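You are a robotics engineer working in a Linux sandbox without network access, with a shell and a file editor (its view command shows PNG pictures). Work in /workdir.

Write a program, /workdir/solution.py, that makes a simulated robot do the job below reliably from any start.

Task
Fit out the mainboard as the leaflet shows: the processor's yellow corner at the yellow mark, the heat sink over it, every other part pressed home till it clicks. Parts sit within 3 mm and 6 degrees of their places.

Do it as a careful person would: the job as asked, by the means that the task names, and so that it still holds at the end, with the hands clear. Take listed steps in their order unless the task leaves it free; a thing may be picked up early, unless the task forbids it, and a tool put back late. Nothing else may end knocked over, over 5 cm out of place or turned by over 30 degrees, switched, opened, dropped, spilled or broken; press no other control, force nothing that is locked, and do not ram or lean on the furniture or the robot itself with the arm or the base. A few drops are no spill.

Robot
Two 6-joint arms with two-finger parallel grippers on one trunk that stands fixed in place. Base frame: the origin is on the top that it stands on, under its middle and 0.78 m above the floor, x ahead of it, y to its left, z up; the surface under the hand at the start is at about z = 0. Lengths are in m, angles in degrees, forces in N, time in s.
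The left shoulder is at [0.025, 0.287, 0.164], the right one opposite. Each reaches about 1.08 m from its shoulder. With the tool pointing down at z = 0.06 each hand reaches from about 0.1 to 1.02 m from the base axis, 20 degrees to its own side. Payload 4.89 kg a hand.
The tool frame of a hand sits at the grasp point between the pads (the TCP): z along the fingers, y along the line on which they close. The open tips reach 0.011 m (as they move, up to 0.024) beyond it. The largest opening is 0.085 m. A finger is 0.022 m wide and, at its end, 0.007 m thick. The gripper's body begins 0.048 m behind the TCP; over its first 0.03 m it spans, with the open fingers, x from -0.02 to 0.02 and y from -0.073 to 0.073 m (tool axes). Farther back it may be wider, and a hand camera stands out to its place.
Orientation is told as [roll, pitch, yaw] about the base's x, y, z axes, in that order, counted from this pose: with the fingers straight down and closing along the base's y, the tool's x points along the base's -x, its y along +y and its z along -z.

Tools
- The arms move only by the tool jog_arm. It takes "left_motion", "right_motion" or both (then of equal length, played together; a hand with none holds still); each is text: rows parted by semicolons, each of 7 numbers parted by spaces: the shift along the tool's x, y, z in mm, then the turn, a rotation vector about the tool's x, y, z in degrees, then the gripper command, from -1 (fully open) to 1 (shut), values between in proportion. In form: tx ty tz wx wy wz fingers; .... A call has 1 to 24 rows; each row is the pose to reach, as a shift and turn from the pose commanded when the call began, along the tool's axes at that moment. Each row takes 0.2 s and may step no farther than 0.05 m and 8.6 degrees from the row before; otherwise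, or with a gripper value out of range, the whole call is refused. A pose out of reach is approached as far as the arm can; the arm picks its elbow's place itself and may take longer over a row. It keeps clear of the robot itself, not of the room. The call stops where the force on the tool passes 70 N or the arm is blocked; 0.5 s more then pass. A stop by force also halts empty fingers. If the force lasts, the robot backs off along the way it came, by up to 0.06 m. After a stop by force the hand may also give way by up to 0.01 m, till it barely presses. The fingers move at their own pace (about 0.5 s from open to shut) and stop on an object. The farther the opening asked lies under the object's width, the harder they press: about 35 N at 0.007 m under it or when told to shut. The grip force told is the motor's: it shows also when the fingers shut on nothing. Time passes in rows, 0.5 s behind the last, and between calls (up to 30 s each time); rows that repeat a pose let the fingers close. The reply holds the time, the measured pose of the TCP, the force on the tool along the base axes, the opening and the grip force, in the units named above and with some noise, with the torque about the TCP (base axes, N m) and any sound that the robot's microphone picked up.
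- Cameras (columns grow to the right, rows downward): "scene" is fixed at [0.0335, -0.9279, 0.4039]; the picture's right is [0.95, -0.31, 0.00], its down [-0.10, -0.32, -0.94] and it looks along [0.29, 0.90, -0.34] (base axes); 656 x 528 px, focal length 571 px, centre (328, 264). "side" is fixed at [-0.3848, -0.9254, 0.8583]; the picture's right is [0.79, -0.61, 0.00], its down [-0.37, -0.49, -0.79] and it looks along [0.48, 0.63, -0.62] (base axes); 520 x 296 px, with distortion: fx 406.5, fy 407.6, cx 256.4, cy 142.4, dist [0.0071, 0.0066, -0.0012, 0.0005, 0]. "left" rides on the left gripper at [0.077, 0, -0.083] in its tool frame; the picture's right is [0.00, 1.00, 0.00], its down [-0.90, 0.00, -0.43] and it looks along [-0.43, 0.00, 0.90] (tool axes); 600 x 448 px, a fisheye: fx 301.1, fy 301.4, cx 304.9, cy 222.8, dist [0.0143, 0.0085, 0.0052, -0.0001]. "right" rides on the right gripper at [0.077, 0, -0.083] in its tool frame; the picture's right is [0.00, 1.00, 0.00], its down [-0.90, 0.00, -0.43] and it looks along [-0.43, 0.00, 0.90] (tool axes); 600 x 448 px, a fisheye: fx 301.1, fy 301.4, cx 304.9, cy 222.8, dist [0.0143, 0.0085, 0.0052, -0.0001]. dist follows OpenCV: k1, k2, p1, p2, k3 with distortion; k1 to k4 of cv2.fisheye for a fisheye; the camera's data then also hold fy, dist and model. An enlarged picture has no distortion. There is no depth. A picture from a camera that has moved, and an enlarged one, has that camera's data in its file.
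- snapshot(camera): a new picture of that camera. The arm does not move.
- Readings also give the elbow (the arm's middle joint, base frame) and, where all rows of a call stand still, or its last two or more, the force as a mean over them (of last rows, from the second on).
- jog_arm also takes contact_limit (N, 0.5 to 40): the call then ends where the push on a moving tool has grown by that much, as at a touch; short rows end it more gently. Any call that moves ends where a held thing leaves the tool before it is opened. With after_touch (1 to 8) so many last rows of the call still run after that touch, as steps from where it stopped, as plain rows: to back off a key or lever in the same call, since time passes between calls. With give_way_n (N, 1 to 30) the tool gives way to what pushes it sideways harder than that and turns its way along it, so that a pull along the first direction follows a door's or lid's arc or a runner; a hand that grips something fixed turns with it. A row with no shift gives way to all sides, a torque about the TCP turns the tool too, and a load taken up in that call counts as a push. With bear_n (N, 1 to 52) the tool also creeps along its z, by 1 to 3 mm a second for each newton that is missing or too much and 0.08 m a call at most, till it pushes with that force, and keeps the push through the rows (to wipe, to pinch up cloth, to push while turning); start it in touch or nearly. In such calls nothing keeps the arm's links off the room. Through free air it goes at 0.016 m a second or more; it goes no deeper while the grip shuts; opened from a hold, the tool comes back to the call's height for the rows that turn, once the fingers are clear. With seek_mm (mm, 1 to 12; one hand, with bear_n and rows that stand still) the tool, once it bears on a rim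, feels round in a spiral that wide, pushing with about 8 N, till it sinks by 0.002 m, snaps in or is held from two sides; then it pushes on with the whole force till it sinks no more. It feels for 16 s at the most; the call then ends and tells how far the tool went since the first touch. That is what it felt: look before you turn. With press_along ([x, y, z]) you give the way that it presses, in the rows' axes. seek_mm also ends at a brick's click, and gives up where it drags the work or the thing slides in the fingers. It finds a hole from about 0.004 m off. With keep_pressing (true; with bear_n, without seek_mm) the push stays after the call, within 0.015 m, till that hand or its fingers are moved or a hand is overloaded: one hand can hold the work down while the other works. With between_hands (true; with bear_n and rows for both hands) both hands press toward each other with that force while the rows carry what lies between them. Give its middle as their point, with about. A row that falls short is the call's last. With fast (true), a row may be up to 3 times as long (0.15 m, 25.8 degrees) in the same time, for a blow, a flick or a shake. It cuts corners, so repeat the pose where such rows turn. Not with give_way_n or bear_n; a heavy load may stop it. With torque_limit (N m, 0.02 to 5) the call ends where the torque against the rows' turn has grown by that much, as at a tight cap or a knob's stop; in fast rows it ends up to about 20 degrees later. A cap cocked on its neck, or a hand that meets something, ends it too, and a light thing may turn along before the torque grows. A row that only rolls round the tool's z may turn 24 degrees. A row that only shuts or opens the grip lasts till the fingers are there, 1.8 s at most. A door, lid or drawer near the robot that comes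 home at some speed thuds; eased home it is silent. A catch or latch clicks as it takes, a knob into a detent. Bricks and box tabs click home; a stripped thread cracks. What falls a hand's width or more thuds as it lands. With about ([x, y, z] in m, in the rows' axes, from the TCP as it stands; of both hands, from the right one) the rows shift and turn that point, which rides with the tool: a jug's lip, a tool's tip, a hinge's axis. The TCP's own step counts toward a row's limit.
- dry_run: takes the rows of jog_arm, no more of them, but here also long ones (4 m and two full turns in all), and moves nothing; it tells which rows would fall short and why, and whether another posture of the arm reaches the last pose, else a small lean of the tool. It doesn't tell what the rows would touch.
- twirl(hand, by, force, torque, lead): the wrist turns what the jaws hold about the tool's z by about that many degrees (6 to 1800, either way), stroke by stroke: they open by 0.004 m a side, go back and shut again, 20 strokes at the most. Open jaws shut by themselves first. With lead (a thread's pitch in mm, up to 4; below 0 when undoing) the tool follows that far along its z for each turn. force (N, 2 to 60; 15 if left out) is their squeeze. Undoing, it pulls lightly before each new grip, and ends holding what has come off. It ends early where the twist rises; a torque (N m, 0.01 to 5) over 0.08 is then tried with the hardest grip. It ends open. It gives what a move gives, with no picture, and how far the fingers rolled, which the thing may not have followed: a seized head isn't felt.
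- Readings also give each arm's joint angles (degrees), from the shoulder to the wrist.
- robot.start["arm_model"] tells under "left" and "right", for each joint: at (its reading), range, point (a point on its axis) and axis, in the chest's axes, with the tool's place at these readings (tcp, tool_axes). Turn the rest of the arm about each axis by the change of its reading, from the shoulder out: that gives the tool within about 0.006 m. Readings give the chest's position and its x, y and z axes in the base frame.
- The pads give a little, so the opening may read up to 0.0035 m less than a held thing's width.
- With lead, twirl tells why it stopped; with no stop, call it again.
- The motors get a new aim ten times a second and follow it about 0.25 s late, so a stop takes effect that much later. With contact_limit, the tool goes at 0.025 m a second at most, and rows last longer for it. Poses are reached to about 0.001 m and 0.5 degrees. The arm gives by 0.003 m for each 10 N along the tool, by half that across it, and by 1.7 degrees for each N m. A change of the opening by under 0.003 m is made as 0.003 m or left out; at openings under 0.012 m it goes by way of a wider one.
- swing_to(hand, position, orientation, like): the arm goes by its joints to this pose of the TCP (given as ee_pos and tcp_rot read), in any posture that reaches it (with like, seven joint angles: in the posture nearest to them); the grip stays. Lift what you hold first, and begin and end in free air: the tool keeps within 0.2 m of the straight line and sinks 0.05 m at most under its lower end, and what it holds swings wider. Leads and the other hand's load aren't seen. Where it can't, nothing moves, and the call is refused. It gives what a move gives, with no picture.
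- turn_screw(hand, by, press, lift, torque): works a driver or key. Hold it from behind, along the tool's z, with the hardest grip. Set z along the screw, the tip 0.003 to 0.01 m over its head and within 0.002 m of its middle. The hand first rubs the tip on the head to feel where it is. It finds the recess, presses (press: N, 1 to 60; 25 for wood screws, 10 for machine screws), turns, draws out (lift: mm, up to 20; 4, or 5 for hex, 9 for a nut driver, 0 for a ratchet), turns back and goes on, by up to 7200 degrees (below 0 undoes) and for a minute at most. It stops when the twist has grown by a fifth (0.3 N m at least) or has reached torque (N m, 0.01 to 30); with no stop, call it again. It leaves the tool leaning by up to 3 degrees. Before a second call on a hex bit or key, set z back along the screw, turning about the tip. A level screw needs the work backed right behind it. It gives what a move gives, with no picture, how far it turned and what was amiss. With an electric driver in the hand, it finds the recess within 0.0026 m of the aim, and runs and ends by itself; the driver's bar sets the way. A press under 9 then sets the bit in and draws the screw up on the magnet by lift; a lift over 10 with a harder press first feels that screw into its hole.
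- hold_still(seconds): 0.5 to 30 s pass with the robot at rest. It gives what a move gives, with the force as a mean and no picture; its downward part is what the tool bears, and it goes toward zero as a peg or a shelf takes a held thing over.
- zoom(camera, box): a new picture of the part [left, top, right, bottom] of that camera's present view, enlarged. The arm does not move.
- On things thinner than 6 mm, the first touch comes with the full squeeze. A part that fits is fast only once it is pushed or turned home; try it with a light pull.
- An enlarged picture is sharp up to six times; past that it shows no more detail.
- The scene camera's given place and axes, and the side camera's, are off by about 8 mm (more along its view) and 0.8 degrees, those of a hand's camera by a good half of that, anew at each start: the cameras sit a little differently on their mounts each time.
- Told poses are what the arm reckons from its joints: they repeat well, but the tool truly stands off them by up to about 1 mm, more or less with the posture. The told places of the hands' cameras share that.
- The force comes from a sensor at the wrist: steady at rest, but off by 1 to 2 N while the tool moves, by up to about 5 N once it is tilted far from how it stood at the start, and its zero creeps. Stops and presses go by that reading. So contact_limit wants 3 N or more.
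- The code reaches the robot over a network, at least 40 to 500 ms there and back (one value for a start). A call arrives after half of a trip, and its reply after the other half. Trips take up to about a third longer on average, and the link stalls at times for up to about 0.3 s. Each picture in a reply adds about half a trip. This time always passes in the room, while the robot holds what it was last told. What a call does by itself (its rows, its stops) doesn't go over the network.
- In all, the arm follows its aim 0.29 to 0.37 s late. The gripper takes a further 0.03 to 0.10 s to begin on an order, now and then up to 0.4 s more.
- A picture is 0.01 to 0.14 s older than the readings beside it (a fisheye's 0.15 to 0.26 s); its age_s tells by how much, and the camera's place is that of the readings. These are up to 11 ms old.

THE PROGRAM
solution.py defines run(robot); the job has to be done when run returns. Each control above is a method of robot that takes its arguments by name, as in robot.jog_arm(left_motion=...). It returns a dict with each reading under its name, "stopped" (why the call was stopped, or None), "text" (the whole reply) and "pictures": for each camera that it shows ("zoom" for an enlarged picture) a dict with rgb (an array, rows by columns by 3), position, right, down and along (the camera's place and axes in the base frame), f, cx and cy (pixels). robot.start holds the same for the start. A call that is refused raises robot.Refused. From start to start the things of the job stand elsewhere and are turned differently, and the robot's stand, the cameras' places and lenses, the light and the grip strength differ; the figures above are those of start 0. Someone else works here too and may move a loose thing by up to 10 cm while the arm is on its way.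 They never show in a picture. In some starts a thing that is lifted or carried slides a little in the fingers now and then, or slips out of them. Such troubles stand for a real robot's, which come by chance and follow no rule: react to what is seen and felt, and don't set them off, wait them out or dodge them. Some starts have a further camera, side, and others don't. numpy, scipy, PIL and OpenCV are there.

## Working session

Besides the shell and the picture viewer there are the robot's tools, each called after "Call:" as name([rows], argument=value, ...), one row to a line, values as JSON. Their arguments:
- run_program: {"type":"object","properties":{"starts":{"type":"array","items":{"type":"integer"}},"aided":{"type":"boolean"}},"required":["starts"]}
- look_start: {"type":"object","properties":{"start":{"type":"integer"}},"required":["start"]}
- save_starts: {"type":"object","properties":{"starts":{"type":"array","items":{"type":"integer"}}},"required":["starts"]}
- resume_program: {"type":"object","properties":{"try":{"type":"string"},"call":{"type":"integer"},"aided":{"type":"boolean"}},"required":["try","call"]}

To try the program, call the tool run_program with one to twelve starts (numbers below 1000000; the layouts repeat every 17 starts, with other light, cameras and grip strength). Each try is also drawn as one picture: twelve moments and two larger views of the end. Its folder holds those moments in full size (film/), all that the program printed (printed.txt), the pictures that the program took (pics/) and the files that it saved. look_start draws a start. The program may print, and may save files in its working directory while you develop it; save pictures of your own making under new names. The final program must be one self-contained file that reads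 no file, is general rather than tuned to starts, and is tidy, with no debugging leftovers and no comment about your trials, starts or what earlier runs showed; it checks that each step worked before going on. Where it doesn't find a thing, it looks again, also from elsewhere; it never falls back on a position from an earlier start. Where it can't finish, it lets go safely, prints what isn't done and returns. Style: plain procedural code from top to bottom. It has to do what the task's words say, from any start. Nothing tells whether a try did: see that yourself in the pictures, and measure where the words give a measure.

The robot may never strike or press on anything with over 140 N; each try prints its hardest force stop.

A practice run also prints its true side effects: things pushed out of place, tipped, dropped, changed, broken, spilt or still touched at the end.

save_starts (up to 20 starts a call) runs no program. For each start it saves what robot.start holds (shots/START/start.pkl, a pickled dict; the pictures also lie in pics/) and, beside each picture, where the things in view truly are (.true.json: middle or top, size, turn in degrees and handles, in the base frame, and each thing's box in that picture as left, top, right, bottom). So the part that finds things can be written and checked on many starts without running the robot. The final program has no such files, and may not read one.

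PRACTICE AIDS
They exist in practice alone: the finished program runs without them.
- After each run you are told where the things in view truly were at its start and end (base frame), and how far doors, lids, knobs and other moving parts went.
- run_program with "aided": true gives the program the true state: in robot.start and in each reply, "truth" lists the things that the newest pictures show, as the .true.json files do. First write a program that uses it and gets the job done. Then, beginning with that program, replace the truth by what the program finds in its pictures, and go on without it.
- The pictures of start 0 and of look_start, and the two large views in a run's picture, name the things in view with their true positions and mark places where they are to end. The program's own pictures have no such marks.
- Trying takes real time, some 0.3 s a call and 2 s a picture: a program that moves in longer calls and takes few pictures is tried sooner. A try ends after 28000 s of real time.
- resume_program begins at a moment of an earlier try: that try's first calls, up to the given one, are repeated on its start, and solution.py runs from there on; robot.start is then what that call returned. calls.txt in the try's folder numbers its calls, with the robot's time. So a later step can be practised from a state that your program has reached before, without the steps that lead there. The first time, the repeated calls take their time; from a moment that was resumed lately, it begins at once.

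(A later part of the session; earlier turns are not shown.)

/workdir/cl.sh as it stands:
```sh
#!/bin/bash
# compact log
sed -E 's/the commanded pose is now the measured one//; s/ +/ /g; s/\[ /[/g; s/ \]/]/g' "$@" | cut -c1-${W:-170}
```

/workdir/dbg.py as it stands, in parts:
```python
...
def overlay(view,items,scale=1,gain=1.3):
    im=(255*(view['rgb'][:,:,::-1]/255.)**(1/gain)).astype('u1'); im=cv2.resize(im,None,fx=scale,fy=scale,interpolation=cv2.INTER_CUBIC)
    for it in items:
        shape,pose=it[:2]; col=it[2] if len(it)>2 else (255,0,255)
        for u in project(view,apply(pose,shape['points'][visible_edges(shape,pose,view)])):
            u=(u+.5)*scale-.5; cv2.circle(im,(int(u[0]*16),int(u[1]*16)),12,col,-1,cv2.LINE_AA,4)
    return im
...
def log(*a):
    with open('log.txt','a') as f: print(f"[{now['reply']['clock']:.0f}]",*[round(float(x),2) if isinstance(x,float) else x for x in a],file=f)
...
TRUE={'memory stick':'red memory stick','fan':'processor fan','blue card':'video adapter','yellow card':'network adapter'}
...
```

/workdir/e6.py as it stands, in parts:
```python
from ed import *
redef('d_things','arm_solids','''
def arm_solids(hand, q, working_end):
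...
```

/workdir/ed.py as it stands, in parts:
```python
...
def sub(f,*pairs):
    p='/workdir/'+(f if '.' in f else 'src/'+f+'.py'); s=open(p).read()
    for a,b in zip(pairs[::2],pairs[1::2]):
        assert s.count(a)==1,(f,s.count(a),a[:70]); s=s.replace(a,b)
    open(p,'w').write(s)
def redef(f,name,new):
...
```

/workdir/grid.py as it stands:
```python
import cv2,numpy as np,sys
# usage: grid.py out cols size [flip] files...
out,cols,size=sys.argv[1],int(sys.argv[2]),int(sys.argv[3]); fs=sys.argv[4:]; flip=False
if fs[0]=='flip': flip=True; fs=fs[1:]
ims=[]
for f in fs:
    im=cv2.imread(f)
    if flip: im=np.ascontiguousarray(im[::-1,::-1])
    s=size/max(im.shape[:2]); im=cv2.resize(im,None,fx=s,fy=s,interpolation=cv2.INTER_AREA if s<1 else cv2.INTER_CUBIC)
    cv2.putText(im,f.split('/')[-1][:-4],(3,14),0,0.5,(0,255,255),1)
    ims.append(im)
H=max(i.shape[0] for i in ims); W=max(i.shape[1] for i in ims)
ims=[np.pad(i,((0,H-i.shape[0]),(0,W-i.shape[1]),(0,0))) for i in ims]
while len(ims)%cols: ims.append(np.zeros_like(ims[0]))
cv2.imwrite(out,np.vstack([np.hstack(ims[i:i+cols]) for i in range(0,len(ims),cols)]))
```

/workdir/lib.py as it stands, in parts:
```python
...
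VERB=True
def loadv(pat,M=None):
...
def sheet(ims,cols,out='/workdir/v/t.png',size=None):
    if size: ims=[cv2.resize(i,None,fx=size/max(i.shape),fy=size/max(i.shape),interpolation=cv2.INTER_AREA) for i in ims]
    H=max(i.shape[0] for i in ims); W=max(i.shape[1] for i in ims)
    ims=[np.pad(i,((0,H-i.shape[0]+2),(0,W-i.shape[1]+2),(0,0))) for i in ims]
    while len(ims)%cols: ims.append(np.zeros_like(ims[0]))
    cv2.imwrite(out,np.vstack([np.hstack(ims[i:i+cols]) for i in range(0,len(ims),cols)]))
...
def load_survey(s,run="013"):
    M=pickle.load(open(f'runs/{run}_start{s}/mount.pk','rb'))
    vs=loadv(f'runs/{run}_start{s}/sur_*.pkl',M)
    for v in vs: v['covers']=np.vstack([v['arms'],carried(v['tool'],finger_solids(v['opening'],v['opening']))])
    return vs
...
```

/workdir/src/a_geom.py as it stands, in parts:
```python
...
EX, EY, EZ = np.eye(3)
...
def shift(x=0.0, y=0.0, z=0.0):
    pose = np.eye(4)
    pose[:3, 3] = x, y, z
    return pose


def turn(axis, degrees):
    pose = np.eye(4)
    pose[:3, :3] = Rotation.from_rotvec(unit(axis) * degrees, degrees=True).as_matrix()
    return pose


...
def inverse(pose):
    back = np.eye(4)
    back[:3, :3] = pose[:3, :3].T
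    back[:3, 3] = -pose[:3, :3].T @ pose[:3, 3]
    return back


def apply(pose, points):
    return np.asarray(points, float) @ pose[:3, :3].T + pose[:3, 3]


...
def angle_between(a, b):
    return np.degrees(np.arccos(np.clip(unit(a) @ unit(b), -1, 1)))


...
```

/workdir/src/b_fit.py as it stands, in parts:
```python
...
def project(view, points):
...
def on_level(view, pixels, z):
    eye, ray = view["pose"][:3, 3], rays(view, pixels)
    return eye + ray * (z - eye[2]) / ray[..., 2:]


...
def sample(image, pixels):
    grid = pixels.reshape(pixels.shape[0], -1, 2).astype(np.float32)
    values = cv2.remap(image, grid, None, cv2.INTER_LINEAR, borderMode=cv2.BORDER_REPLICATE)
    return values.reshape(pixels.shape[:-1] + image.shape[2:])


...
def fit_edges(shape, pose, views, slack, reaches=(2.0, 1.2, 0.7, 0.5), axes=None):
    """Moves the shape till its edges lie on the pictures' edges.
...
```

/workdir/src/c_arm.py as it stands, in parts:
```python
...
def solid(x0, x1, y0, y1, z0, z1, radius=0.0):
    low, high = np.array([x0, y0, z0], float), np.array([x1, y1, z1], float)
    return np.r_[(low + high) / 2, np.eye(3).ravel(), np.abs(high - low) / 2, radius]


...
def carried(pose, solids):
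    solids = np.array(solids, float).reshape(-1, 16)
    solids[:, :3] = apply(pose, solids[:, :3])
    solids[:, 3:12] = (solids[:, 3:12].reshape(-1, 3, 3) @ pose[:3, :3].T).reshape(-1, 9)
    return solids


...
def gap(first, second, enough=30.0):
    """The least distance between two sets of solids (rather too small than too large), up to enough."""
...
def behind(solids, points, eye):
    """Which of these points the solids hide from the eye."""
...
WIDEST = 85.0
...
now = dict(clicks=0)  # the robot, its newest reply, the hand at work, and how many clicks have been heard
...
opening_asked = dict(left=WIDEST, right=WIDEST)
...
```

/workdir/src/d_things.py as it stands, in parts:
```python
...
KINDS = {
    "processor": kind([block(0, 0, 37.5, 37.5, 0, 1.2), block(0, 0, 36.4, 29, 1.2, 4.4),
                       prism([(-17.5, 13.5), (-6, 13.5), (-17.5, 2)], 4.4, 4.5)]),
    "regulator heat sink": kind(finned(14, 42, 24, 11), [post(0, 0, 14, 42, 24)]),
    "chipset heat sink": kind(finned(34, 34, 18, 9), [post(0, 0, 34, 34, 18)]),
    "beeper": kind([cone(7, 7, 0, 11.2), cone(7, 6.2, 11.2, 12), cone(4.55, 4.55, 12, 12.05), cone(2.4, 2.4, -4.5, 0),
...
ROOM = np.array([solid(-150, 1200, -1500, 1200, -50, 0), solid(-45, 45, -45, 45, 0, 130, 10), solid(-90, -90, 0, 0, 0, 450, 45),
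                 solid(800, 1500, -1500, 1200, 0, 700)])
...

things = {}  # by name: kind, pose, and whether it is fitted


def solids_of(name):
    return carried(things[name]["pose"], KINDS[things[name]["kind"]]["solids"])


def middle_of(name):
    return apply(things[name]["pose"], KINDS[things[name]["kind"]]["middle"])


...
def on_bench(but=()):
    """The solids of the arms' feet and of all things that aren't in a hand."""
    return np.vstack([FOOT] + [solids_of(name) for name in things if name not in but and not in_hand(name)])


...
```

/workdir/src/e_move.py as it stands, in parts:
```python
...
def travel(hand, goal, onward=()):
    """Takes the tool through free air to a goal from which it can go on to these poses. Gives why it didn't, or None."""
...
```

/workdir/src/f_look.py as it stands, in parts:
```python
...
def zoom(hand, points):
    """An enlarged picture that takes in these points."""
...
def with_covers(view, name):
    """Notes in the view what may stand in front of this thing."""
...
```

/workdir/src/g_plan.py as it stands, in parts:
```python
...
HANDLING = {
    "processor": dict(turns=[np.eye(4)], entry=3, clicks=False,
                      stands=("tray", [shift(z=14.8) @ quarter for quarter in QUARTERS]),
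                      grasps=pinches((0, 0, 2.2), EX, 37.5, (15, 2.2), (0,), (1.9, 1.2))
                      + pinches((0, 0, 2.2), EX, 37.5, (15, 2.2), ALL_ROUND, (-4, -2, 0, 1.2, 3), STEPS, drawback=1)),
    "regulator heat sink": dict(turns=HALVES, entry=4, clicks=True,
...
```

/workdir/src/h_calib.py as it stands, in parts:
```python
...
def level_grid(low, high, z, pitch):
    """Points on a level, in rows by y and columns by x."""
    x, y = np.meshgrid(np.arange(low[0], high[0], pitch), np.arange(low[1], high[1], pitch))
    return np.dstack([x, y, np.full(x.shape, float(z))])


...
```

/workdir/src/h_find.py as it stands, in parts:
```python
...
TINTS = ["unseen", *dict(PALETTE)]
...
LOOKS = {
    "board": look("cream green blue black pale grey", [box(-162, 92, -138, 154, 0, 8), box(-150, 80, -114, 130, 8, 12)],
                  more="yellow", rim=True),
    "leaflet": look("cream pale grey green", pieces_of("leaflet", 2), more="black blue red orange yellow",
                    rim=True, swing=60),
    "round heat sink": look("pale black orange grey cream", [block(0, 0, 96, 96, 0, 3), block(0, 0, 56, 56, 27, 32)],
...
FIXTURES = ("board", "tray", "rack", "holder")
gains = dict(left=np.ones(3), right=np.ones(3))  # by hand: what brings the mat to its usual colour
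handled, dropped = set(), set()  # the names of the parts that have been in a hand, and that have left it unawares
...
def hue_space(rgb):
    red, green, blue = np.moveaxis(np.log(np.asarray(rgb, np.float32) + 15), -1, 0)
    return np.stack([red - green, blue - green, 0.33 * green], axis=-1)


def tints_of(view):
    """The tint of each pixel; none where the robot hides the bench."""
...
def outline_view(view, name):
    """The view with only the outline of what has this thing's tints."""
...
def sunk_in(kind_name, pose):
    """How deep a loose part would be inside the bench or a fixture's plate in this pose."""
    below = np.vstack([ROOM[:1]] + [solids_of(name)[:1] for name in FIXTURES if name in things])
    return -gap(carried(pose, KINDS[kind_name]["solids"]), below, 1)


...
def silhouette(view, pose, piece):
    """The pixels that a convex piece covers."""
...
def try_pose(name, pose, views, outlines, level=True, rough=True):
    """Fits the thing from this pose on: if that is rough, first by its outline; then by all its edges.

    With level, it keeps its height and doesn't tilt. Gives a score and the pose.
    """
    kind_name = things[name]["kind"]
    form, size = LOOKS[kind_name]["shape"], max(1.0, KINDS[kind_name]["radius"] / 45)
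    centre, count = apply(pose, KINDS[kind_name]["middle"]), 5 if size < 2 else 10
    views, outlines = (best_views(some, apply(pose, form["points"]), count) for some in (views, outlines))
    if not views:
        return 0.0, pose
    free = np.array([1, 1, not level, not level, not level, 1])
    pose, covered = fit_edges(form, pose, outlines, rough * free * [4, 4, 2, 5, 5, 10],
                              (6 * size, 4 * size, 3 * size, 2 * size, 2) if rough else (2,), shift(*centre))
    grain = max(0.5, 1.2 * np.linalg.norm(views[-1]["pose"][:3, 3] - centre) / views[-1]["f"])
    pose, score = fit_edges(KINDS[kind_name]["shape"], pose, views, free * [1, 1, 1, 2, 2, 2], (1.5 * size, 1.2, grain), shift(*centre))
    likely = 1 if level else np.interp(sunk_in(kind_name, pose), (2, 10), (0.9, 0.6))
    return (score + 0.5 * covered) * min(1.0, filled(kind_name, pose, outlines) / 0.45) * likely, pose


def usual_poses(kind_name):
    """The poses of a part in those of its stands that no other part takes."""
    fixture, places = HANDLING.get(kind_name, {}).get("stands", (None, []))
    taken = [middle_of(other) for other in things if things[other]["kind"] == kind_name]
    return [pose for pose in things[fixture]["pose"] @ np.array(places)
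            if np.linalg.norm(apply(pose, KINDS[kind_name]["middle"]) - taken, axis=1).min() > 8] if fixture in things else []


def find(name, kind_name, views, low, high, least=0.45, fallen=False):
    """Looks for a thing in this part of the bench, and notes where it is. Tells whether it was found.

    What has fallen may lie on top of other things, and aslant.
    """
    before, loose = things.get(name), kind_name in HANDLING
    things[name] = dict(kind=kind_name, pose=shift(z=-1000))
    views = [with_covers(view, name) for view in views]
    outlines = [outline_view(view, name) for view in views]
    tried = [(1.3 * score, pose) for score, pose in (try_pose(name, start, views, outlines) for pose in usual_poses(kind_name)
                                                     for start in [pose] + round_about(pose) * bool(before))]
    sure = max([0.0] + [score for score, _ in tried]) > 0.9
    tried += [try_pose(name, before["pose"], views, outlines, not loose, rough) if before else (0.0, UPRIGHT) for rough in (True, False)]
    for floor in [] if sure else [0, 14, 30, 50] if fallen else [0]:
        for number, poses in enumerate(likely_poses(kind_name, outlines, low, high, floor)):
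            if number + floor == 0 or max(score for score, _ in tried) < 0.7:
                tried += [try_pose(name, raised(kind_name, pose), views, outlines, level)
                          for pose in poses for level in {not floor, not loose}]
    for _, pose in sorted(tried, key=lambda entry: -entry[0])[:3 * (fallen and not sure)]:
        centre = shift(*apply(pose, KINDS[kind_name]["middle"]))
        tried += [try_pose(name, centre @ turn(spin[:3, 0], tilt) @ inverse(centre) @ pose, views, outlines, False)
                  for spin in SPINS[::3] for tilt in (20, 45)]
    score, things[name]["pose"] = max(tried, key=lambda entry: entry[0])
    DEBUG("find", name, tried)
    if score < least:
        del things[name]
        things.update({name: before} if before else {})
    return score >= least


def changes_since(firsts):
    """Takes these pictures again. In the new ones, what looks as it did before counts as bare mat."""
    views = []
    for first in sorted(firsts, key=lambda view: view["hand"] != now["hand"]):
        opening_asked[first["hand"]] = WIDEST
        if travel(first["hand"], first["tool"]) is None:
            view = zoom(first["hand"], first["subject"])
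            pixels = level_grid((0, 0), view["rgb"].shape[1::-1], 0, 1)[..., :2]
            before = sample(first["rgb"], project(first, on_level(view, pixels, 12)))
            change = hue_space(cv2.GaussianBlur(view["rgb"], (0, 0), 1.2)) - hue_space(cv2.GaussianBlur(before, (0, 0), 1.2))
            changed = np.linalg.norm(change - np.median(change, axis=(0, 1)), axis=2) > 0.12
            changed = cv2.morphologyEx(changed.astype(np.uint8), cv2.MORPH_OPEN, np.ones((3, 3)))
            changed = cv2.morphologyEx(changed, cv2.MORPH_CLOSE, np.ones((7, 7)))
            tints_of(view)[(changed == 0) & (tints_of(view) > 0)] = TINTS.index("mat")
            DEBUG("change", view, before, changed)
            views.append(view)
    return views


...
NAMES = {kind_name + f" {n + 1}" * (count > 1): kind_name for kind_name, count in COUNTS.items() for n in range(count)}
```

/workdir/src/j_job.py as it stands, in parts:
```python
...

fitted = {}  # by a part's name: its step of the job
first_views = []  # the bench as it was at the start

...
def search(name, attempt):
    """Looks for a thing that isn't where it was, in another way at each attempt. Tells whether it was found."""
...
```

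```bash
cd /workdir && cat ed.py lib.py | head -120; cat q6.py; cat t10.py | head -60; mkdir -p bak/c7 && cp -r src bak/c7/
```

```text
import sys
def sub(f,*pairs):
    p='/workdir/'+(f if '.' in f else 'src/'+f+'.py'); s=open(p).read()
    for a,b in zip(pairs[::2],pairs[1::2]):
        assert s.count(a)==1,(f,s.count(a),a[:70]); s=s.replace(a,b)
    open(p,'w').write(s)
def redef(f,name,new):
    import re
    p='/workdir/'+(f if '.' in f else 'src/'+f+'.py'); s=open(p).read()
    m=re.search(r'^def '+name+r'\(.*?(?=^\S|\Z)(?<=\n)',s[0:],re.S|re.M)
    i=s.index('def '+name+'(',m.start()); j=re.search(r'\n(?=[^\s])|\Z',s[i+4:]).end()+i+4
    tail=s[j:]
    s=s[:i]+new.strip('\n')+('\n\n\n' if tail and new.strip() else '\n' if new.strip() else '')+tail
    open(p,'w').write(s)
import glob,os,sys,json
for f in sorted(glob.glob('/workdir/src/*.py')): exec(compile(open(f).read(),f,'exec'))
exec(open('/workdir/dbg.py').read())
def DEBUG(*a):
    if VERB: print(*a)
VERB=True
def loadv(pat,M=None):
    vs=[]
    for f in sorted(glob.glob(pat)):
        v=pickle.load(open(f,'rb')); v['file']=f
        if 'jpg' in v: v['rgb']=np.ascontiguousarray(cv2.imdecode(v.pop('jpg'),1)[:,:,::-1])
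        v['told']=v['tool']@CAMERA
        if M is not None: v['pose']=v['tool']@M[v['hand']]
        vs.append(v)
    return vs
def sheet(ims,cols,out='/workdir/v/t.png',size=None):
    if size: ims=[cv2.resize(i,None,fx=size/max(i.shape),fy=size/max(i.shape),interpolation=cv2.INTER_AREA) for i in ims]
    H=max(i.shape[0] for i in ims); W=max(i.shape[1] for i in ims)
    ims=[np.pad(i,((0,H-i.shape[0]+2),(0,W-i.shape[1]+2),(0,0))) for i in ims]
    while len(ims)%cols: ims.append(np.zeros_like(ims[0]))
    cv2.imwrite(out,np.vstack([np.hstack(ims[i:i+cols]) for i in range(0,len(ims),cols)]))
def fit_params(gen,par,views,reaches=(2,1.5,1,.7,.5,.4),spacing=0.7,pervw=0.0):
    """gen(**par)-> list of pieces in the base frame"""
    names=list(par); x=np.array([par[k] for k in names],float); x0=x.copy(); I=np.eye(4)
    for reach in reaches:
        sh=make_shape(gen(**dict(zip(names,x))),spacing); seen=[]
        for k,v in enumerate(views):
            ch=visible_edges(sh,I,v)
            if len(ch)>3: seen.append((ch,*match_edges(sh,I,v,ch,reach),np.tile(v['pose'][:3,3],(len(ch),1))))
        ch,N,cl,E=(np.concatenate(c) for c in zip(*seen))
        def res(x):
            V=np.vstack(gen(**dict(zip(names,x)))); e=sh['ends'][ch]; P=V[e[:,0]]+sh['share'][ch]*(V[e[:,1]]-V[e[:,0]])
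            return np.r_[np.sum(N*(P-E),1)*np.sqrt(cl),(x-x0)*0.03]
        x=least_squares(res,x,loss='cauchy',f_scale=0.25*reach,max_nfev=8,bounds=(x0-50,x0+50)).x
    r=res(x)[:len(ch)]
    print({k:round(float(v),2) for k,v in zip(names,x)},'score %.2f'%np.mean(cl*np.exp(-(r/.35)**2)))
    return make_shape(gen(**dict(zip(names,x))),1.0)
def placed(pieces,x,y,z=0,yaw=0,T=None):
    M=shift(x,y,z)@turn(EZ,yaw)@(np.eye(4) if T is None else T); return [apply(M,p) for p in pieces]
def load_survey(s,run="013"):
    M=pickle.load(open(f'runs/{run}_start{s}/mount.pk','rb'))
    vs=loadv(f'runs/{run}_start{s}/sur_*.pkl',M)
    for v in vs: v['covers']=np.vstack([v['arms'],carried(v['tool'],finger_solids(v['opening'],v['opening']))])
    return vs
def mosaic(vs,low,high,z,pitch,how='median'):
    g=level_grid(low,high,z,pitch); out=[]
    for v in vs:
        px=project(v,g); ok=in_picture(v,px); ok&=sample(cmask(v),px/6)<.01
        im=sample(v['rgb'],px).astype('f4'); im[~ok]=np.nan; out.append(im)
    return np.nan_to_num(np.nanmedian(out,axis=0)).astype('u1')
def cmask(v):
    px=level_grid((0,0),(600,600),0,6)[...,:2].reshape(-1,2); eye=v['pose'][:3,3]; r=rays(v,px); r=r*(eye[2]/np.maximum(-r[:,2:],.2))
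    return behind(v['covers'],eye+r,eye).reshape(100,100).astype('f4')
def truth(s):
    out=[]
    for f in glob.glob(f'/workdir/shots/{s%17}/pics/*.true.json'):
        for t in json.load(open(f))['things']:
            if not any(t['name']==u['name'] and np.linalg.norm(np.subtract(t['centre'],u['centre']))<.004 for u in out): out.append(t)
    return out
def whynot(name):
    T=things[name]['pose']; k=things[name]['kind']; turns=np.array(HANDLING[k]['turns'])
    if HANDLING[k]['turns'] is SPINS: turns=turn(EZ,heading(T[2,:3]))@turns
    print(name,middle_of(name).round(0),'up',T[2,:3],'z',T[:3,2],'lowest %.1f'%apply(T,KINDS[k]['shape']['corners'])[:,2].min(),{n:round(float(g),1) for n in things if n!=name and (g:=gap(solids_of(name),solids_of(n),25))<25})
    for h in HANDS:
        ar=all_round(h,[name]); best=[]; known={}
        for g in HANDLING[k]['grasps']:
            if gap(carried(g["pose"], finger_solids(g["width"] + 2, g["width"] + 6)), KINDS[k]['solids'], 1) < 0.9: continue
            for n,t in enumerate(turns):
                if lean_costs((T@t)[None],g,62,0)[0]<9 and abs((T@t@g['pose'])[2,1])<.5:
                    tool=T@t@g['pose']; key=(n,g['way'])
                    if key not in known: known[key]=min(arm_room(h,p,ar) for p in (tool,tool@shift(z=-45)))
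                    best.append((min(known[key]/3,gap(carried(tool,finger_solids(g['width'],g['width']+4)),ar,4)-.5),round(known[key]),g['way'],n))
        best.sort(key=lambda b:-b[0]); print('   ',h,[(round(float(b[0]),1),*b[1:]) for b in best[:3]],'ways ok',sorted({b[2][1] for b in best if b[0]>0}))
exec(open('lib.py').read()); exec(open('mock.py').read())
rng=np.random.default_rng(0)
things.update(pickle.load(open('runs/013_start1/things.pk','rb')))
now.update(robot=Mock(pickle.load(open('shots/1/start.pkl','rb'))),hand='left'); now['reply']=now['robot'].start
n='memory stick 1'
for k in range(10):
    while 1:
        T=shift(rng.uniform(150,550),rng.uniform(-100,450))@turn(EZ,rng.uniform(0,360))@resting(KINDS['memory stick']['shape'],(ON_END,inverse(ON_END))[k%2])
        things[n]['pose']=T
        if gap(solids_of(n),standing_about([n])[1:])>12: break
    t=time.time(); m=next_move(n,'board',shift(-5,66,14.3)[None],[]); t1=time.time(); p=plan_hand_over(n)
    print(middle_of(n).round(0),m and m[1],'%.1f %.1f'%(t1-t,time.time()-t1),p and (p[0],p[1]['way'],p[1]['pose'][:3,3].round(0),P(p[2]).round(0),[(o['way'],o['pose'][:3,3].round(0).tolist()) for o in p[3][:3]]))
import time,pickle,sys,glob
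for f in sorted(glob.glob('/workdir/src/*.py')): exec(compile(open(f).read(),f,'exec'))
exec(open('mock.py').read()); np.set_printoptions(suppress=True,precision=2,linewidth=200)
s=int(sys.argv[1]); OUT=[]; G=[None]
def short(n): return n.replace(' heat sink','').replace('memory ','').replace('push ','').replace(' ','')
def DEBUG(tag,*a):
    if tag=='plan':
        name,plan,fx,places=a; OUT.append(f"{short(name)}>{fx and fx[:4]}"+(f"({plan[0][0]}{plan[1]['way'][1]})" if plan else '(NONE)')); G[0]=plan and plan[1]
    elif tag=='note' and a[0] in('TROUBLE','no move','putting back'): OUT.append('!!'+str(a))
def zoom(hand,points): now['robot'].pics+=1; return {}
def fit_thing(name,*a,**k): return things[name]['pose'],1.0
def see_in_hand(hand): things[held[hand][0]]['pose']=tool_of(hand)@held[hand][1]
def find(*a): return True
def filled(*a): return 1
def load_on(h): return 0
def outline_view(*a): return 0
def press(hand,*a,**k): now['clicks']+=1
def look_over_bench(): things.update(pickle.load(open(f'runs/013_start{s}/things.pk','rb'))); now['hand']='right'; return []
_o=opening_of
def opening_of(hand): return max(_o(hand),G[0]['width'] if G[0] and opening_asked[hand]==0 else 0)
_s=slide
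def slide(hand,goal,stride=20,**o): return _s(hand,shift(z=2.5)@goal if stride==3 else goal,stride,**o)
_l=look_round
def look_round(hand,points,name=None,count=2,*a):
    v=_l(hand,points,name,count,*a)
    if len(v)<count: OUT.append(f'[{len(v)} views {name} {hand}]')
    return v
_r=route
def route(hand,goal):
    r=_r(hand,goal)
    if r is None and held[hand] and len(sys.argv)>2:
        ar=np.vstack([standing_about(),arm_solids(OTHER[hand])]); st=aim_of(hand)
        print('NOROUTE',hand,st[:3,3],joints_for(hand,st).round(0),'->',goal[:3,3],why(hand,goal,ar)); pickle.dump((things,held,now['reply'],commanded,opening_asked,goal,hand),open('noroute.pk','wb')); sys.exit()
    return r
m=Mock(pickle.load(open(f'shots/{s}/start.pkl','rb'))); t0=time.time(); run(m); print(s,'calls',m.calls,'pics',m.pics,'clock %.0f cpu %.0f'%(m.r['clock'],time.time()-t0),' '.join(o for o in OUT if '>boar' not in o and '>roun' not in o or 'card' in o))
```

```bash
cd /workdir && cat mkcache.py xcache.py; grep -h -E "_close_" runs/021_start*/log.txt runs/019_start*/log.txt | awk '$3==4 || $3==3' | ./cl.sh | head -40
```

```text
exec(open('lib.py').read())
C={}
for s in range(17):
    st=pickle.load(open(f'shots/{s}/start.pkl','rb')); key=tuple(np.round(st['pictures']['scene']['position'],4))
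    if s<12:
        vs=load_survey(s)
        for h in HANDS: set_gains(h,[v for v in vs if v['hand']==h])
        C[key]=dict(things=pickle.load(open(f'runs/013_start{s}/things.pk','rb')),mount=pickle.load(open(f'runs/013_start{s}/mount.pk','rb')),gains=dict(gains),s=s)
pickle.dump(C,open('cache.pk','wb')); print(len(C))

_lob=look_over_bench
START=[None]
def look_over_bench():
    import glob
    c=pickle.load(open('/workdir/cache.pk','rb')).get(tuple(np.round(now['robot'].start['pictures']['scene']['position'],4)))
    if c is None: return _lob()
    things.update(c['things']); mount.update(c['mount']); gains.update(c['gains']); now['hand']='right'; park('left',ASIDE); START[0]=c['s']
    for f in sorted(glob.glob(f"/workdir/runs/013_start{c['s']}/sur_*.pkl")):
        v=pickle.load(open(f,'rb'))
        if 'jpg' in v: v['rgb']=np.ascontiguousarray(cv2.imdecode(v.pop('jpg'),1)[:,:,::-1])
        v['pose']=v['tool']@mount[v['hand']]; v['subject']=ball(on_level(v,np.array([300.,300]),0),200); first_views.append(v)
    return []
[69] 007_close_processor 4 [0.56, 0.56, 0.56] at [368.6 -98.4 23.7] up [0. -0. 1.] x [1. 0. -0.] TRUE- [0.4 0.4 0.3] tilt 1
[142] 015_close_processor 4 [0.54, 0.53, 0.53] at [355.9 -99.4 21.] up [0.19 0.1 0.98] x [0.98 0.07 -0.19] TRUE- [1.1 -0.6 3.] tilt 1
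[190] 018_close_processor 3 [0.47, 0.44, 0.42] at [263.3 54.8 60.9] up [-0.36 0.4 0.84] x [0.93 0.12 0.34] TRUE- [93.7 -154.8 -36.9] tilt 1
[416] 053_close_regulator2 4 [0.75, 0.71, 0.71] at [422.8 -116.7 33.] up [0. 0. 1.] x [-1. -0.01 0.] TRUE- [1.2 0.7 0.] tilt 0
[509] 065_close_stick1 4 [0.74, 0.74, 0.74] at [278.7 76.8 15.9] up [-0.43 0.89 0.11] x [0.9 0.44 -0.04] TRUE- [-0.7 0.2 1.1] tilt 83
[67] 007_close_chipset 4 [0.7, 0.69, 0.69] at [216.5 -181.6 6.4] up [-0.1 -0.13 -0.99] x [-0.85 0.53 0.02] TRUE- [0.5 2.6 2.6] tilt 180
[321] 029_close_beeper 4 [0.53, 0.53, 0.53] at [307.6 -76.2 16.3] up [-0.18 0.98 -0.01] x [-0.41 -0.08 -0.91] TRUE- [-0.6 1.2 2.7] tilt 90
[425] 039_close_coincell 4 [0.64, 0.64, 0.64] at [287.4 -75.7 22.3] up [0.44 -0.29 0.85] x [0.9 0.15 -0.41] TRUE- [-9.4 -3.3 11.7] tilt 0
[486] 047_close_coincell 4 [0.72, 0.7, 0.69] at [279.1 -280.3 16.5] up [0. -0. 1.] x [0.95 -0.32 -0.] TRUE- [-1.1 201.3 17.5] tilt 0
[516] 050_close_coincell 3 [0.69, 0.66, 0.65] at [391.4 -383.3 2.9] up [-0.41 0.5 0.76] x [-0.18 -0.86 0.48] TRUE- [-113.4 304.3 31.1] tilt 0
[82] 007_close_coincell 4 [1.02, 1.01, 1.01] at [300.7 -264.1 5.7] up [-0.36 -0.22 0.91] x [-0.78 -0.46 -0.42] TRUE- [0.3 1.1 -3.7] tilt 0
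[229] 020_close_stick1 4 [0.84, 0.84, 0.84] at [354.2 -122.7 28.8] up [-0.06 1. 0.04] x [0.99 0.06 0.09] TRUE- [-1.2 8.7 -5.8] tilt 90
[447] 039_close_yellowcard 4 [0.78, 0.78, 0.78] at [336.7 109.7 12.9] up [-0.97 -0.2 0.11] x [0.16 -0.22 0.96]
[49] 007_close_round 4 [0.66, 0.66, 0.66] at [346.5 -50.5 38.7] up [0.01 0. 1.] x [-1. -0. 0.01] TRUE- [-1.5 0.5 0.3] tilt 0
[200] 023_close_pin1 4 [0.74, 0.73, 0.72] at [322.3 -126.1 21.7] up [0.99 -0.14 -0.05] x [-0.04 0.06 -1.] TRUE- [-0.3 1.1 3.3] tilt 90
[350] 042_close_fan 4 [0.67, 0.67, 0.66] at [372.5 -158.1 22.7] up [-0.02 -0.27 0.96] x [-0.11 -0.96 -0.27] TRUE- [-0.5 0.1 2.3] tilt 15grep: runs/019_start*/log.txt: No such file or directory
```

```bash
cd /workdir && cat > t12.py <<'EOF'
"""offline finder test on dropped parts: t12.py rundir..."""
exec(open('lib.py').read()); VERB=False
def firsts(run):
    vs=loadv(run+'/*_sur.pkl')
    return vs or load_survey(int(run.split('start')[1]))
def masked(view,F):
    first=min((f for f in F if f['hand']==view['hand']),key=lambda f:np.abs(f['tool']-view['tool']).sum())
    mark_changes(view,first)
for run in sys.argv[1:]:
    F=firsts(run); L=open(run+'/log.txt').read().split('\n'); drop={}; prev={}
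    for i,l in enumerate(L):
        m=re.search(r'TROUBLE (.*) (the held thing|slipped|stopped in)',l)
        if m:
            lost=[k for k in L[:i] if '] lost' in k][-1]; drop[m.group(1)]=np.array(re.search(r'lost \[(.*?)\]',lost).group(1).split(),float); prev.pop(m.group(1),0)
        m=re.search(r'PLAN (.*) (left|right)',l)
        if m: drop.pop(m.group(1),0)
        m=re.search(r'(\d\d\d_close_\w+) (\d) \[(.*?)\] at \[(.*?)\].*TRUE- \[(.*?)\] tilt (\d+)',l)
        if not m: continue
        vs=loadv(f'{run}/{m.group(1)}?.pkl'); name=vs[0]['name']
        if name not in drop or os.environ.get('ONLY','') not in m.group(1): continue
        true=np.array(m.group(4).split(),float)+np.array(m.group(5).split(),float)
        if np.abs(true-np.array(m.group(4).split(),float)).max()>60 and int(m.group(2))==2: continue
        things.clear(); things.update(vs[0]['things']); gains.update(vs[0]['gains']); handled.add(name); found=things[name]['pose']
        things[name]['pose']=prev.get(name,shift(*drop[name][:2],12)); prev[name]=found
        if m.group(2)=='4':
            for v in vs: masked(v,F)
        c=middle_of(name)*[1,1,0]; r=200 if m.group(2)!='2' else 1.5*KINDS[NAMES[name]]['radius']+25; t=time.time(); S=[]
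        DEBUG=lambda tag,*a: S.append(max(float(x[0]) for x in a[1])) if tag=='find' else 0
        ok=find(name,NAMES[name],vs,c-r,c+r,fallen=True)
        print(run[5:],m.group(1),m.group(2),ok,'%.2f'%S[-1],'err',(true-middle_of(name)).round(1),'was',m.group(3)[:4],np.array(m.group(5).split(),float),'tilt %.0f/%s'%(angle_between(things[name]['pose'][:3,2],EZ),m.group(6)),'%.0fs'%(time.time()-t),flush=True)
EOF
python3 - <<'EOF'
from ed import *
redef('h_find','changes_since','''
def mark_changes(view, first):
    """Lets what looks in this picture as it did in an earlier one from the same place count as bare mat."""
    pixels = level_grid((0, 0), view["rgb"].shape[1::-1], 0, 1)[..., :2]
    before = sample(first["rgb"], project(first, on_level(view, pixels, 12)))
    change = hue_space(cv2.GaussianBlur(view["rgb"], (0, 0), 1.2)) - hue_space(cv2.GaussianBlur(before, (0, 0), 1.2))
    changed = np.linalg.norm(change - np.median(change, axis=(0, 1)), axis=2) > 0.12
    changed = cv2.morphologyEx(changed.astype(np.uint8), cv2.MORPH_OPEN, np.ones((3, 3)))
    changed = cv2.morphologyEx(changed, cv2.MORPH_CLOSE, np.ones((7, 7)))
    tints_of(view)[(changed == 0) & (tints_of(view) > 0)] = TINTS.index("mat")
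    DEBUG("change", view, before, changed)


def changes_since(firsts):
    """Takes these pictures again, to look at what has changed."""
    views = []
    for first in sorted(firsts, key=lambda view: view["hand"] != now["hand"]):
        opening_asked[first["hand"]] = WIDEST
        if travel(first["hand"], first["tool"]) is None:
            views.append(zoom(first["hand"], first["subject"]))
            mark_changes(views[-1], first)
    return views
''')
EOF
(python3 t12.py runs/021_start3 runs/021_start6 > /tmp/a.txt 2>&1 &  python3 t12.py runs/021_start4 runs/021_start5 > /tmp/b.txt 2>&1; wait); cat /tmp/a.txt /tmp/b.txt | ./cl.sh
```

```text
021_start3 007_close_processor 4 True 0.56 err [0.4 0.4 0.3] was 0.56 [0.4 0.4 0.3] tilt 0/1 15s
021_start3 008_close_processor 2 True 0.75 err [-0. -0.7 -0.4] was 0.75 [-0.1 -0.7 -0.3] tilt 2/1 7s
021_start3 053_close_regulator2 4 True 0.72 err [1.3 0.7 0.] was 0.75 [1.2 0.7 0.] tilt 0/0 8s
021_start3 054_close_regulator2 2 True 0.92 err [0.2 0.3 -0.2] was 0.93 [0.3 0.2 -0.2] tilt 0/0 4s
021_start3 065_close_stick1 4 True 0.74 err [-0.7 0.1 1.1] was 0.74 [-0.7 0.2 1.1] tilt 84/83 7s
021_start3 066_close_stick1 2 True 0.79 err [-0.4 -0.2 1.3] was 0.8, [-0.4 -0.2 1.3] tilt 84/83 5s
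021_start6 007_close_round 4 True 0.66 err [-1.4 0.5 0.4] was 0.66 [-1.5 0.5 0.3] tilt 0/0 58s
021_start6 008_close_round 2 True 0.76 err [-0.7 -0.7 1.1] was 0.76 [-0.7 -0.7 1.1] tilt 0/0 10s
021_start6 023_close_pin1 4 True 0.71 err [-0.3 1.2 3.] was 0.74 [-0.3 1.1 3.3] tilt 94/90 7s
021_start6 024_close_pin1 2 True 1.09 err [-0.2 0.8 0.9] was 1.08 [-0.2 0.9 0.9] tilt 91/90 3s
021_start6 042_close_fan 4 True 0.66 err [-0.4 0.2 2.5] was 0.67 [-0.5 0.1 2.3] tilt 15/15 8s
021_start6 043_close_fan 2 True 0.79 err [-0.5 0. 1.5] was 0.8, [-0.4 0. 1.5] tilt 15/15 3s
021_start4 007_close_chipset 4 True 0.65 err [0.6 2.7 3.7] was 0.7, [0.5 2.6 2.6] tilt 170/180 16s
021_start4 008_close_chipset 2 True 1.22 err [-0.2 0.1 0.] was 1.23 [-0.2 0.1 0.] tilt 180/180 4s
021_start4 029_close_beeper 4 True 0.52 err [-0.1 1.5 0.] was 0.53 [-0.6 1.2 2.7] tilt 90/90 8s
021_start4 030_close_beeper 2 True 1.06 err [-0.3 0.1 0.] was 1.06 [-0.3 0.1 0.] tilt 90/90 3s
021_start4 031_close_beeper 2 True 0.85 err [-0.3 -0.4 1.] was 0.86 [-0.3 -0.4 1.2] tilt 90/90 3s
021_start4 032_close_beeper 2 True 0.90 err [-0.2 -0.4 1.2] was 0.9, [-0.1 -0.5 1.] tilt 89/90 3s
021_start4 039_close_coincell 4 True 0.55 err [-8.9 -3. 12.9] was 0.64 [-9.4 -3.3 11.7] tilt 24/0 5s
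021_start4 040_close_coincell 2 True 0.87 err [-9.4 -7.6 14.3] was 0.87 [-9.4 -7.6 14.3] tilt 25/0 1s
021_start4 041_close_beeper 2 True 0.92 err [-0.4 0.3 0.7] was 0.93 [-0.4 0.3 0.7] tilt 90/90 3s
021_start4 042_close_coincell 2 True 1.02 err [-11.1 12.9 14.3] was 1.04 [-10.3 8.8 12.3] tilt 25/0 2s
021_start4 047_close_coincell 4 True 0.74 err [-1.2 201.3 17.5] was 0.72 [-1.1 201.3 17.5] tilt 0/0 2s
021_start4 050_close_coincell 3 True 0.63 err [-88.9 287.3 8.6] was 0.69 [-113.4 304.3 31.1] tilt 62/0 7s
021_start4 074_close_coincell 2 False 0.00 err [-113.4 304.3 31.1] was 0.82 [-0.8 -13.8 12.2] tilt 40/0 0s
021_start4 075_close_coincell 2 True 0.78 err [0.7 -0.8 -0.1] was 0.83 [0.6 -0.8 0.1] tilt 7/0 4s
021_start5 007_close_coincell 4 True 1.02 err [0.3 1.1 -3.7] was 1.02 [0.3 1.1 -3.7] tilt 25/0 2s
021_start5 008_close_coincell 2 True 1.22 err [0.3 0.8 0.4] was 1.22 [0.3 0.8 0.4] tilt 0/0 3s
021_start5 020_close_stick1 4 True 0.84 err [-1.2 8.7 -5.8] was 0.84 [-1.2 8.7 -5.8] tilt 88/90 10s
021_start5 021_close_stick1 2 True 0.92 err [-0.5 8.5 2.1] was 0.92 [-0.4 8.5 2.1] tilt 88/90 8s
```

```bash
cd /workdir && python3 - <<'EOF'
from ed import *
redef('h_find','sunk_in','''
def likelihood(name, pose):
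    """How well a loose part may be in this pose: not sunk into the bench or a plate, not inside a thing, not in the air."""
    form, others = KINDS[NAMES[name]], np.vstack([ROOM[:1], on_bench([name])])
    own, plates = carried(pose, form["solids"]), [solids_of(other)[:1] for other in FIXTURES if other in things]
    core = carried(pose @ shift(*form["middle"]), solid(0, 0, 0, 0, 0, 0))
    return (np.interp(gap(own, np.vstack([ROOM[:1]] + plates), 1), (-10, -2), (0.67, 1))
            * np.interp(gap(core, others, 1), (-2, 0), (0.5, 1)) * np.interp(gap(own, others, 12), (3, 12), (1, 0.6)))
''')
redef('h_find','raised','''
def raised(name, pose):
    """The pose lifted till a loose part is no longer inside a fixture or a fitted part."""
    below = np.vstack([ROOM[:1]] + [solids_of(other) for other in (*FIXTURES, *fitted) if other in things])
    while NAMES[name] in HANDLING and gap(carried(pose, KINDS[NAMES[name]]["solids"]), below, 1) < -0.3:
        pose = shift(z=0.5) @ pose
    return pose
''')
redef('h_find','filled','''
def filled(kind_name, pose, outlines, enough=1.0):
    """The share of a thing's silhouette that shows its tints; no view counts for more than enough."""
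    form, shares, weights = LOOKS[kind_name]["shape"], [], []
    for view in outlines:
        inside = np.concatenate([view["outline"][silhouette(view, pose, piece) > 0] for piece in form["pieces"]])
        shown = 1.05 - behind(view["covers"], apply(pose, form["points"][::4]), view["pose"][:3, 3]).mean()
        shares.append(min(enough, np.nansum(inside) / (np.isfinite(inside).sum() + 1)))
        weights.append(shown * np.isfinite(inside).sum() + 1)
    return np.average(shares, weights=weights)
''')
sub('h_find','''    likely = 1 if level else np.interp(sunk_in(kind_name, pose), (2, 10), (0.9, 0.6))
    return (score + 0.5 * covered) * min(1.0, filled(kind_name, pose, outlines) / 0.45) * likely, pose''',
'''    likely = (1 if level else 0.9) * (likelihood(name, pose) if kind_name in HANDLING else 1)
    return (score + 0.5 * covered) * filled(kind_name, pose, outlines, 0.45) / 0.45 * likely, pose''',
'''for pose in usual_poses(kind_name)
''','''for pose in usual_poses(kind_name) * (not fallen)
''',
'raised(kind_name, pose), views','raised(name, pose), views',
'''    score, things[name]["pose"] = max(tried''','''    if fallen:
        body = shift(*LOOKS[kind_name]["shape"]["corners"].mean(axis=0))
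        best = max(tried, key=lambda entry: entry[0])[1]
        tried += [try_pose(name, best @ body @ turn(axis, 180) @ inverse(body), views, outlines, False)
                  for axis in (EX, EY, EZ) if axis is not EZ and kind_name == "memory stick" or axis is EZ]
    score, things[name]["pose"] = max(tried''',
'3 * (fallen and not sure)','3 * fallen')
sub('j_job','''fitted = {}  # by a part's name: its step of the job
''','')
sub('d_things','''things = {}  # by name: kind, pose, and whether it is fitted
''','''things = {}  # by name: kind and pose
fitted = {}  # by a part's name: its step of the job
''')
EOF
(python3 t12.py runs/021_start3 runs/021_start6 > /tmp/a.txt 2>&1 &  python3 t12.py runs/021_start4 runs/021_start5 > /tmp/b.txt 2>&1; wait); cat /tmp/a.txt /tmp/b.txt | ./cl.sh | cut -c5-
```

```text
start3 007_close_processor 4 True 0.56 err [0.4 0.4 0.3] was 0.56 [0.4 0.4 0.3] tilt 0/1 15s
start3 008_close_processor 2 True 0.75 err [-0. -0.7 -0.4] was 0.75 [-0.1 -0.7 -0.3] tilt 2/1 7s
start3 053_close_regulator2 4 True 0.72 err [1.3 0.7 0.] was 0.75 [1.2 0.7 0.] tilt 0/0 8s
start3 054_close_regulator2 2 True 0.92 err [0.2 0.3 -0.2] was 0.93 [0.3 0.2 -0.2] tilt 0/0 4s
start3 065_close_stick1 4 True 0.74 err [-0.7 0.1 1.1] was 0.74 [-0.7 0.2 1.1] tilt 84/83 8s
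start3 066_close_stick1 2 True 0.79 err [-0.4 -0.2 1.3] was 0.8, [-0.4 -0.2 1.3] tilt 84/83 5s
start6 007_close_round 4 True 0.66 err [-1.4 0.5 0.4] was 0.66 [-1.5 0.5 0.3] tilt 0/0 62s
start6 008_close_round 2 True 0.76 err [-0.7 -0.7 1.1] was 0.76 [-0.7 -0.7 1.1] tilt 0/0 10s
start6 023_close_pin1 4 True 0.71 err [-0.3 1.2 3.] was 0.74 [-0.3 1.1 3.3] tilt 94/90 7s
start6 024_close_pin1 2 True 1.09 err [-0.2 0.8 0.9] was 1.08 [-0.2 0.9 0.9] tilt 91/90 3s
start6 042_close_fan 4 True 0.66 err [-0.4 0.2 2.5] was 0.67 [-0.5 0.1 2.3] tilt 15/15 9s
start6 043_close_fan 2 True 0.79 err [-0.5 0. 1.5] was 0.8, [-0.4 0. 1.5] tilt 15/15 3s
start4 007_close_chipset 4 True 0.65 err [0.6 2.7 3.7] was 0.7, [0.5 2.6 2.6] tilt 170/180 16s
start4 008_close_chipset 2 True 1.22 err [-0.2 0.1 0.] was 1.23 [-0.2 0.1 0.] tilt 180/180 4s
start4 029_close_beeper 4 True 0.52 err [-0.1 1.5 0.] was 0.53 [-0.6 1.2 2.7] tilt 90/90 9s
start4 030_close_beeper 2 True 1.06 err [-0.3 0.1 0.] was 1.06 [-0.3 0.1 0.] tilt 90/90 3s
start4 031_close_beeper 2 True 0.85 err [-0.3 -0.4 1.] was 0.86 [-0.3 -0.4 1.2] tilt 90/90 3s
start4 032_close_beeper 2 True 0.90 err [-0.2 -0.5 1.] was 0.9, [-0.1 -0.5 1.] tilt 89/90 3s
start4 039_close_coincell 4 False 0.31 err [8.7 1. 20.4] was 0.64 [-9.4 -3.3 11.7] tilt 0/0 5s
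start4 040_close_coincell 2 True 0.76 err [-0.2 -0. -0.4] was 0.87 [-9.4 -7.6 14.3] tilt 5/0 3s
start4 041_close_beeper 2 True 0.92 err [-0.4 0.3 0.7] was 0.93 [-0.4 0.3 0.7] tilt 90/90 4s
start4 042_close_coincell 2 True 0.71 err [-0.2 -0.1 -1.6] was 1.04 [-10.3 8.8 12.3] tilt 13/0 5s
start4 047_close_coincell 4 True 0.61 err [-1.1 203.9 18.5] was 0.72 [-1.1 201.3 17.5] tilt 31/0 7s
start4 050_close_coincell 3 True 0.64 err [-89.6 287.7 9.1] was 0.69 [-113.4 304.3 31.1] tilt 62/0 8s
start4 074_close_coincell 2 False 0.00 err [-113.4 304.3 31.1] was 0.82 [-0.8 -13.8 12.2] tilt 40/0 1s
start4 075_close_coincell 2 True 0.78 err [0.7 -0.8 -0.1] was 0.83 [0.6 -0.8 0.1] tilt 7/0 5s
start5 007_close_coincell 4 True 1.02 err [0.3 1.1 -3.7] was 1.02 [0.3 1.1 -3.7] tilt 25/0 3s
start5 008_close_coincell 2 True 1.22 err [0.3 0.8 0.4] was 1.22 [0.3 0.8 0.4] tilt 0/0 2s
start5 020_close_stick1 4 True 0.84 err [-1.2 8.7 -5.8] was 0.84 [-1.2 8.7 -5.8] tilt 88/90 10s
start5 021_close_stick1 2 True 0.92 err [-0.5 8.5 2.1] was 0.92 [-0.4 8.5 2.1] tilt 88/90 8s
```

```bash
cd /workdir && python3 grid.py v/g.png 4 420 runs/021_start5/021_close_stick1a.jpg runs/021_start5/021_close_stick1b.jpg runs/021_start4/039_close_coincella.jpg runs/021_start4/039_close_coincellb.jpg runs/021_start4/047_close_coincella.jpg runs/021_start4/050_close_coincella.jpg runs/021_start4/03[56]_changeb.jpg
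```

```text
(no output)
```

View /workdir/v/g.png

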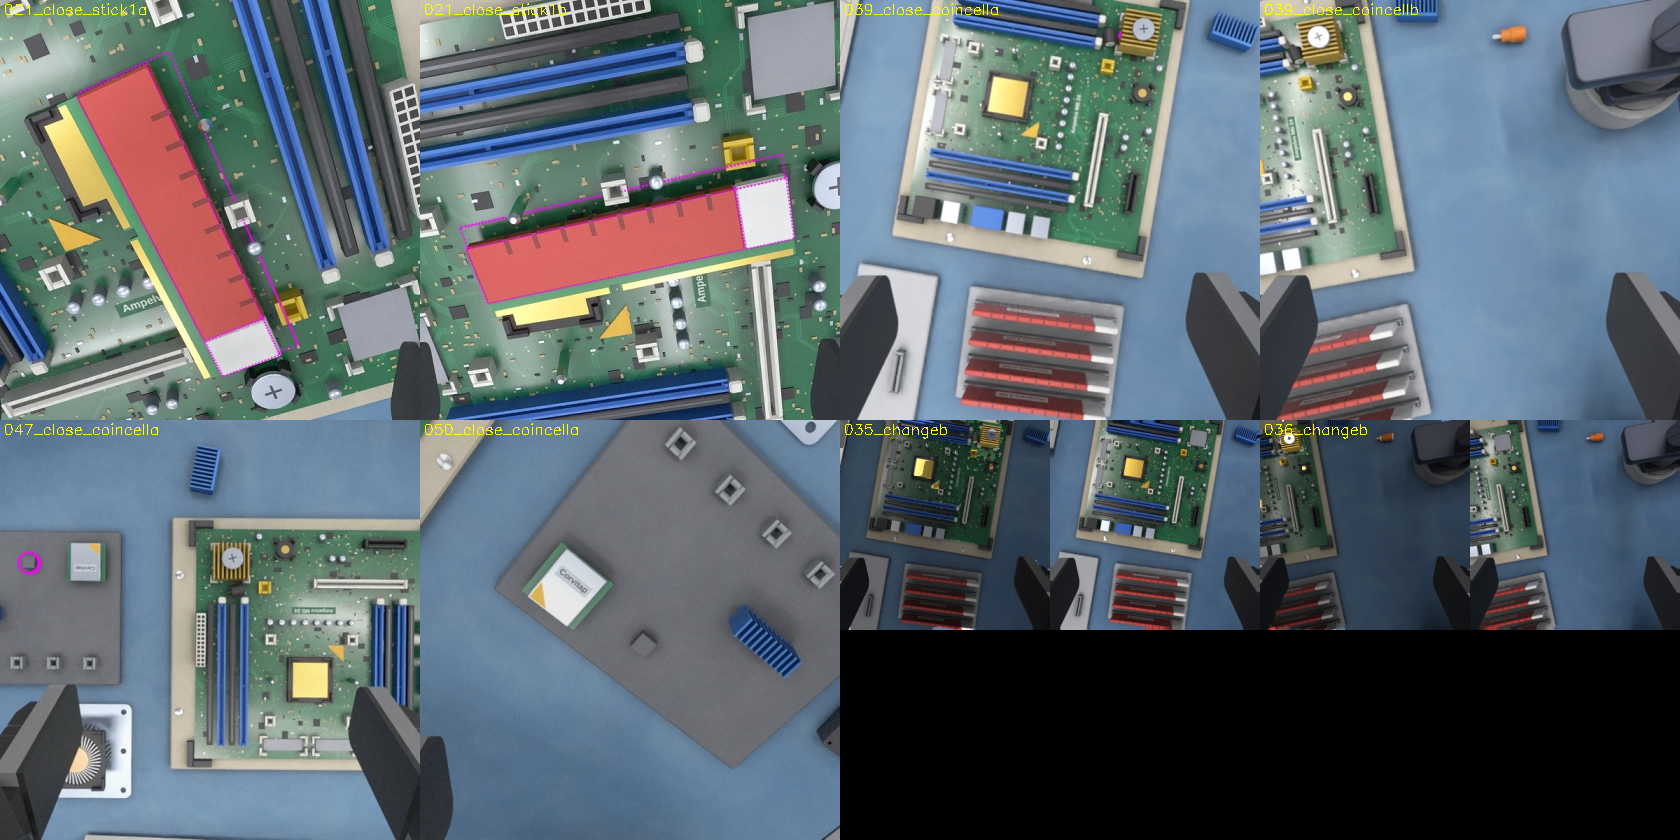

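```bash
cd /workdir && cat > q7.py <<'EOF'
exec(open('lib.py').read()); VERB=False
vs=loadv('runs/021_start5/021_close_stick1?.pkl'); name=vs[0]['name']; things.update(vs[0]['things']); gains.update(vs[0]['gains']); handled.add(name)
T=things[name]['pose']; things[name]['pose']=shift(z=-1000); k=NAMES[name]
vs=[with_covers(v,name) for v in vs]; os_=[outline_view(v,name) for v in vs]
body=shift(*LOOKS[k]["shape"]["corners"].mean(axis=0)); ims=[]
for p in [T]+[T@body@turn(a,180)@inverse(body) for a in (EX,EY,EZ)]:
  for rough in (True,False):
    s,q=try_pose(name,p,vs,os_,False,rough); print('%.2f'%s,apply(q,KINDS[k]['middle']),q[:3,2],'like %.2f'%likelihood(name,q),'edge %.2f'%fit_edges(KINDS[k]['shape'],q,vs,(1,1,1,1,1,1),(.5,))[1],'cov %.2f'%fit_edges(LOOKS[k]['shape'],q,os_,(0,)*6,(2,))[1])
  ims.append(overlay(vs[1],[(KINDS[k]['shape'],q)]))
sheet(ims[:2],2)
EOF
python3 q7.py
```

```text
0.91 [ 353.42 -122.5    20.95] [-0.06  1.    0.03] like 1.00 edge 0.57 cov 0.86
0.90 [ 353.46 -122.48   20.93] [-0.06  1.    0.03] like 1.00 edge 0.58 cov 0.85
0.81 [ 352.68 -114.13   21.27] [ 0.06 -1.   -0.02] like 1.00 edge 0.47 cov 0.89
0.81 [ 352.93 -113.6    21.14] [ 0.06 -1.   -0.03] like 1.00 edge 0.48 cov 0.86
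0.79 [ 372.85 -112.64   21.01] [ 0.06 -1.   -0.01] like 1.00 edge 0.44 cov 0.88
0.77 [ 372.88 -112.36   20.94] [ 0.06 -1.   -0.03] like 1.00 edge 0.42 cov 0.84
0.87 [ 373.34 -121.36   20.91] [-0.06  1.    0.03] like 1.00 edge 0.52 cov 0.86
0.84 [ 373.36 -121.31   20.84] [-0.06  1.    0.03] like 1.00 edge 0.52 cov 0.85
```

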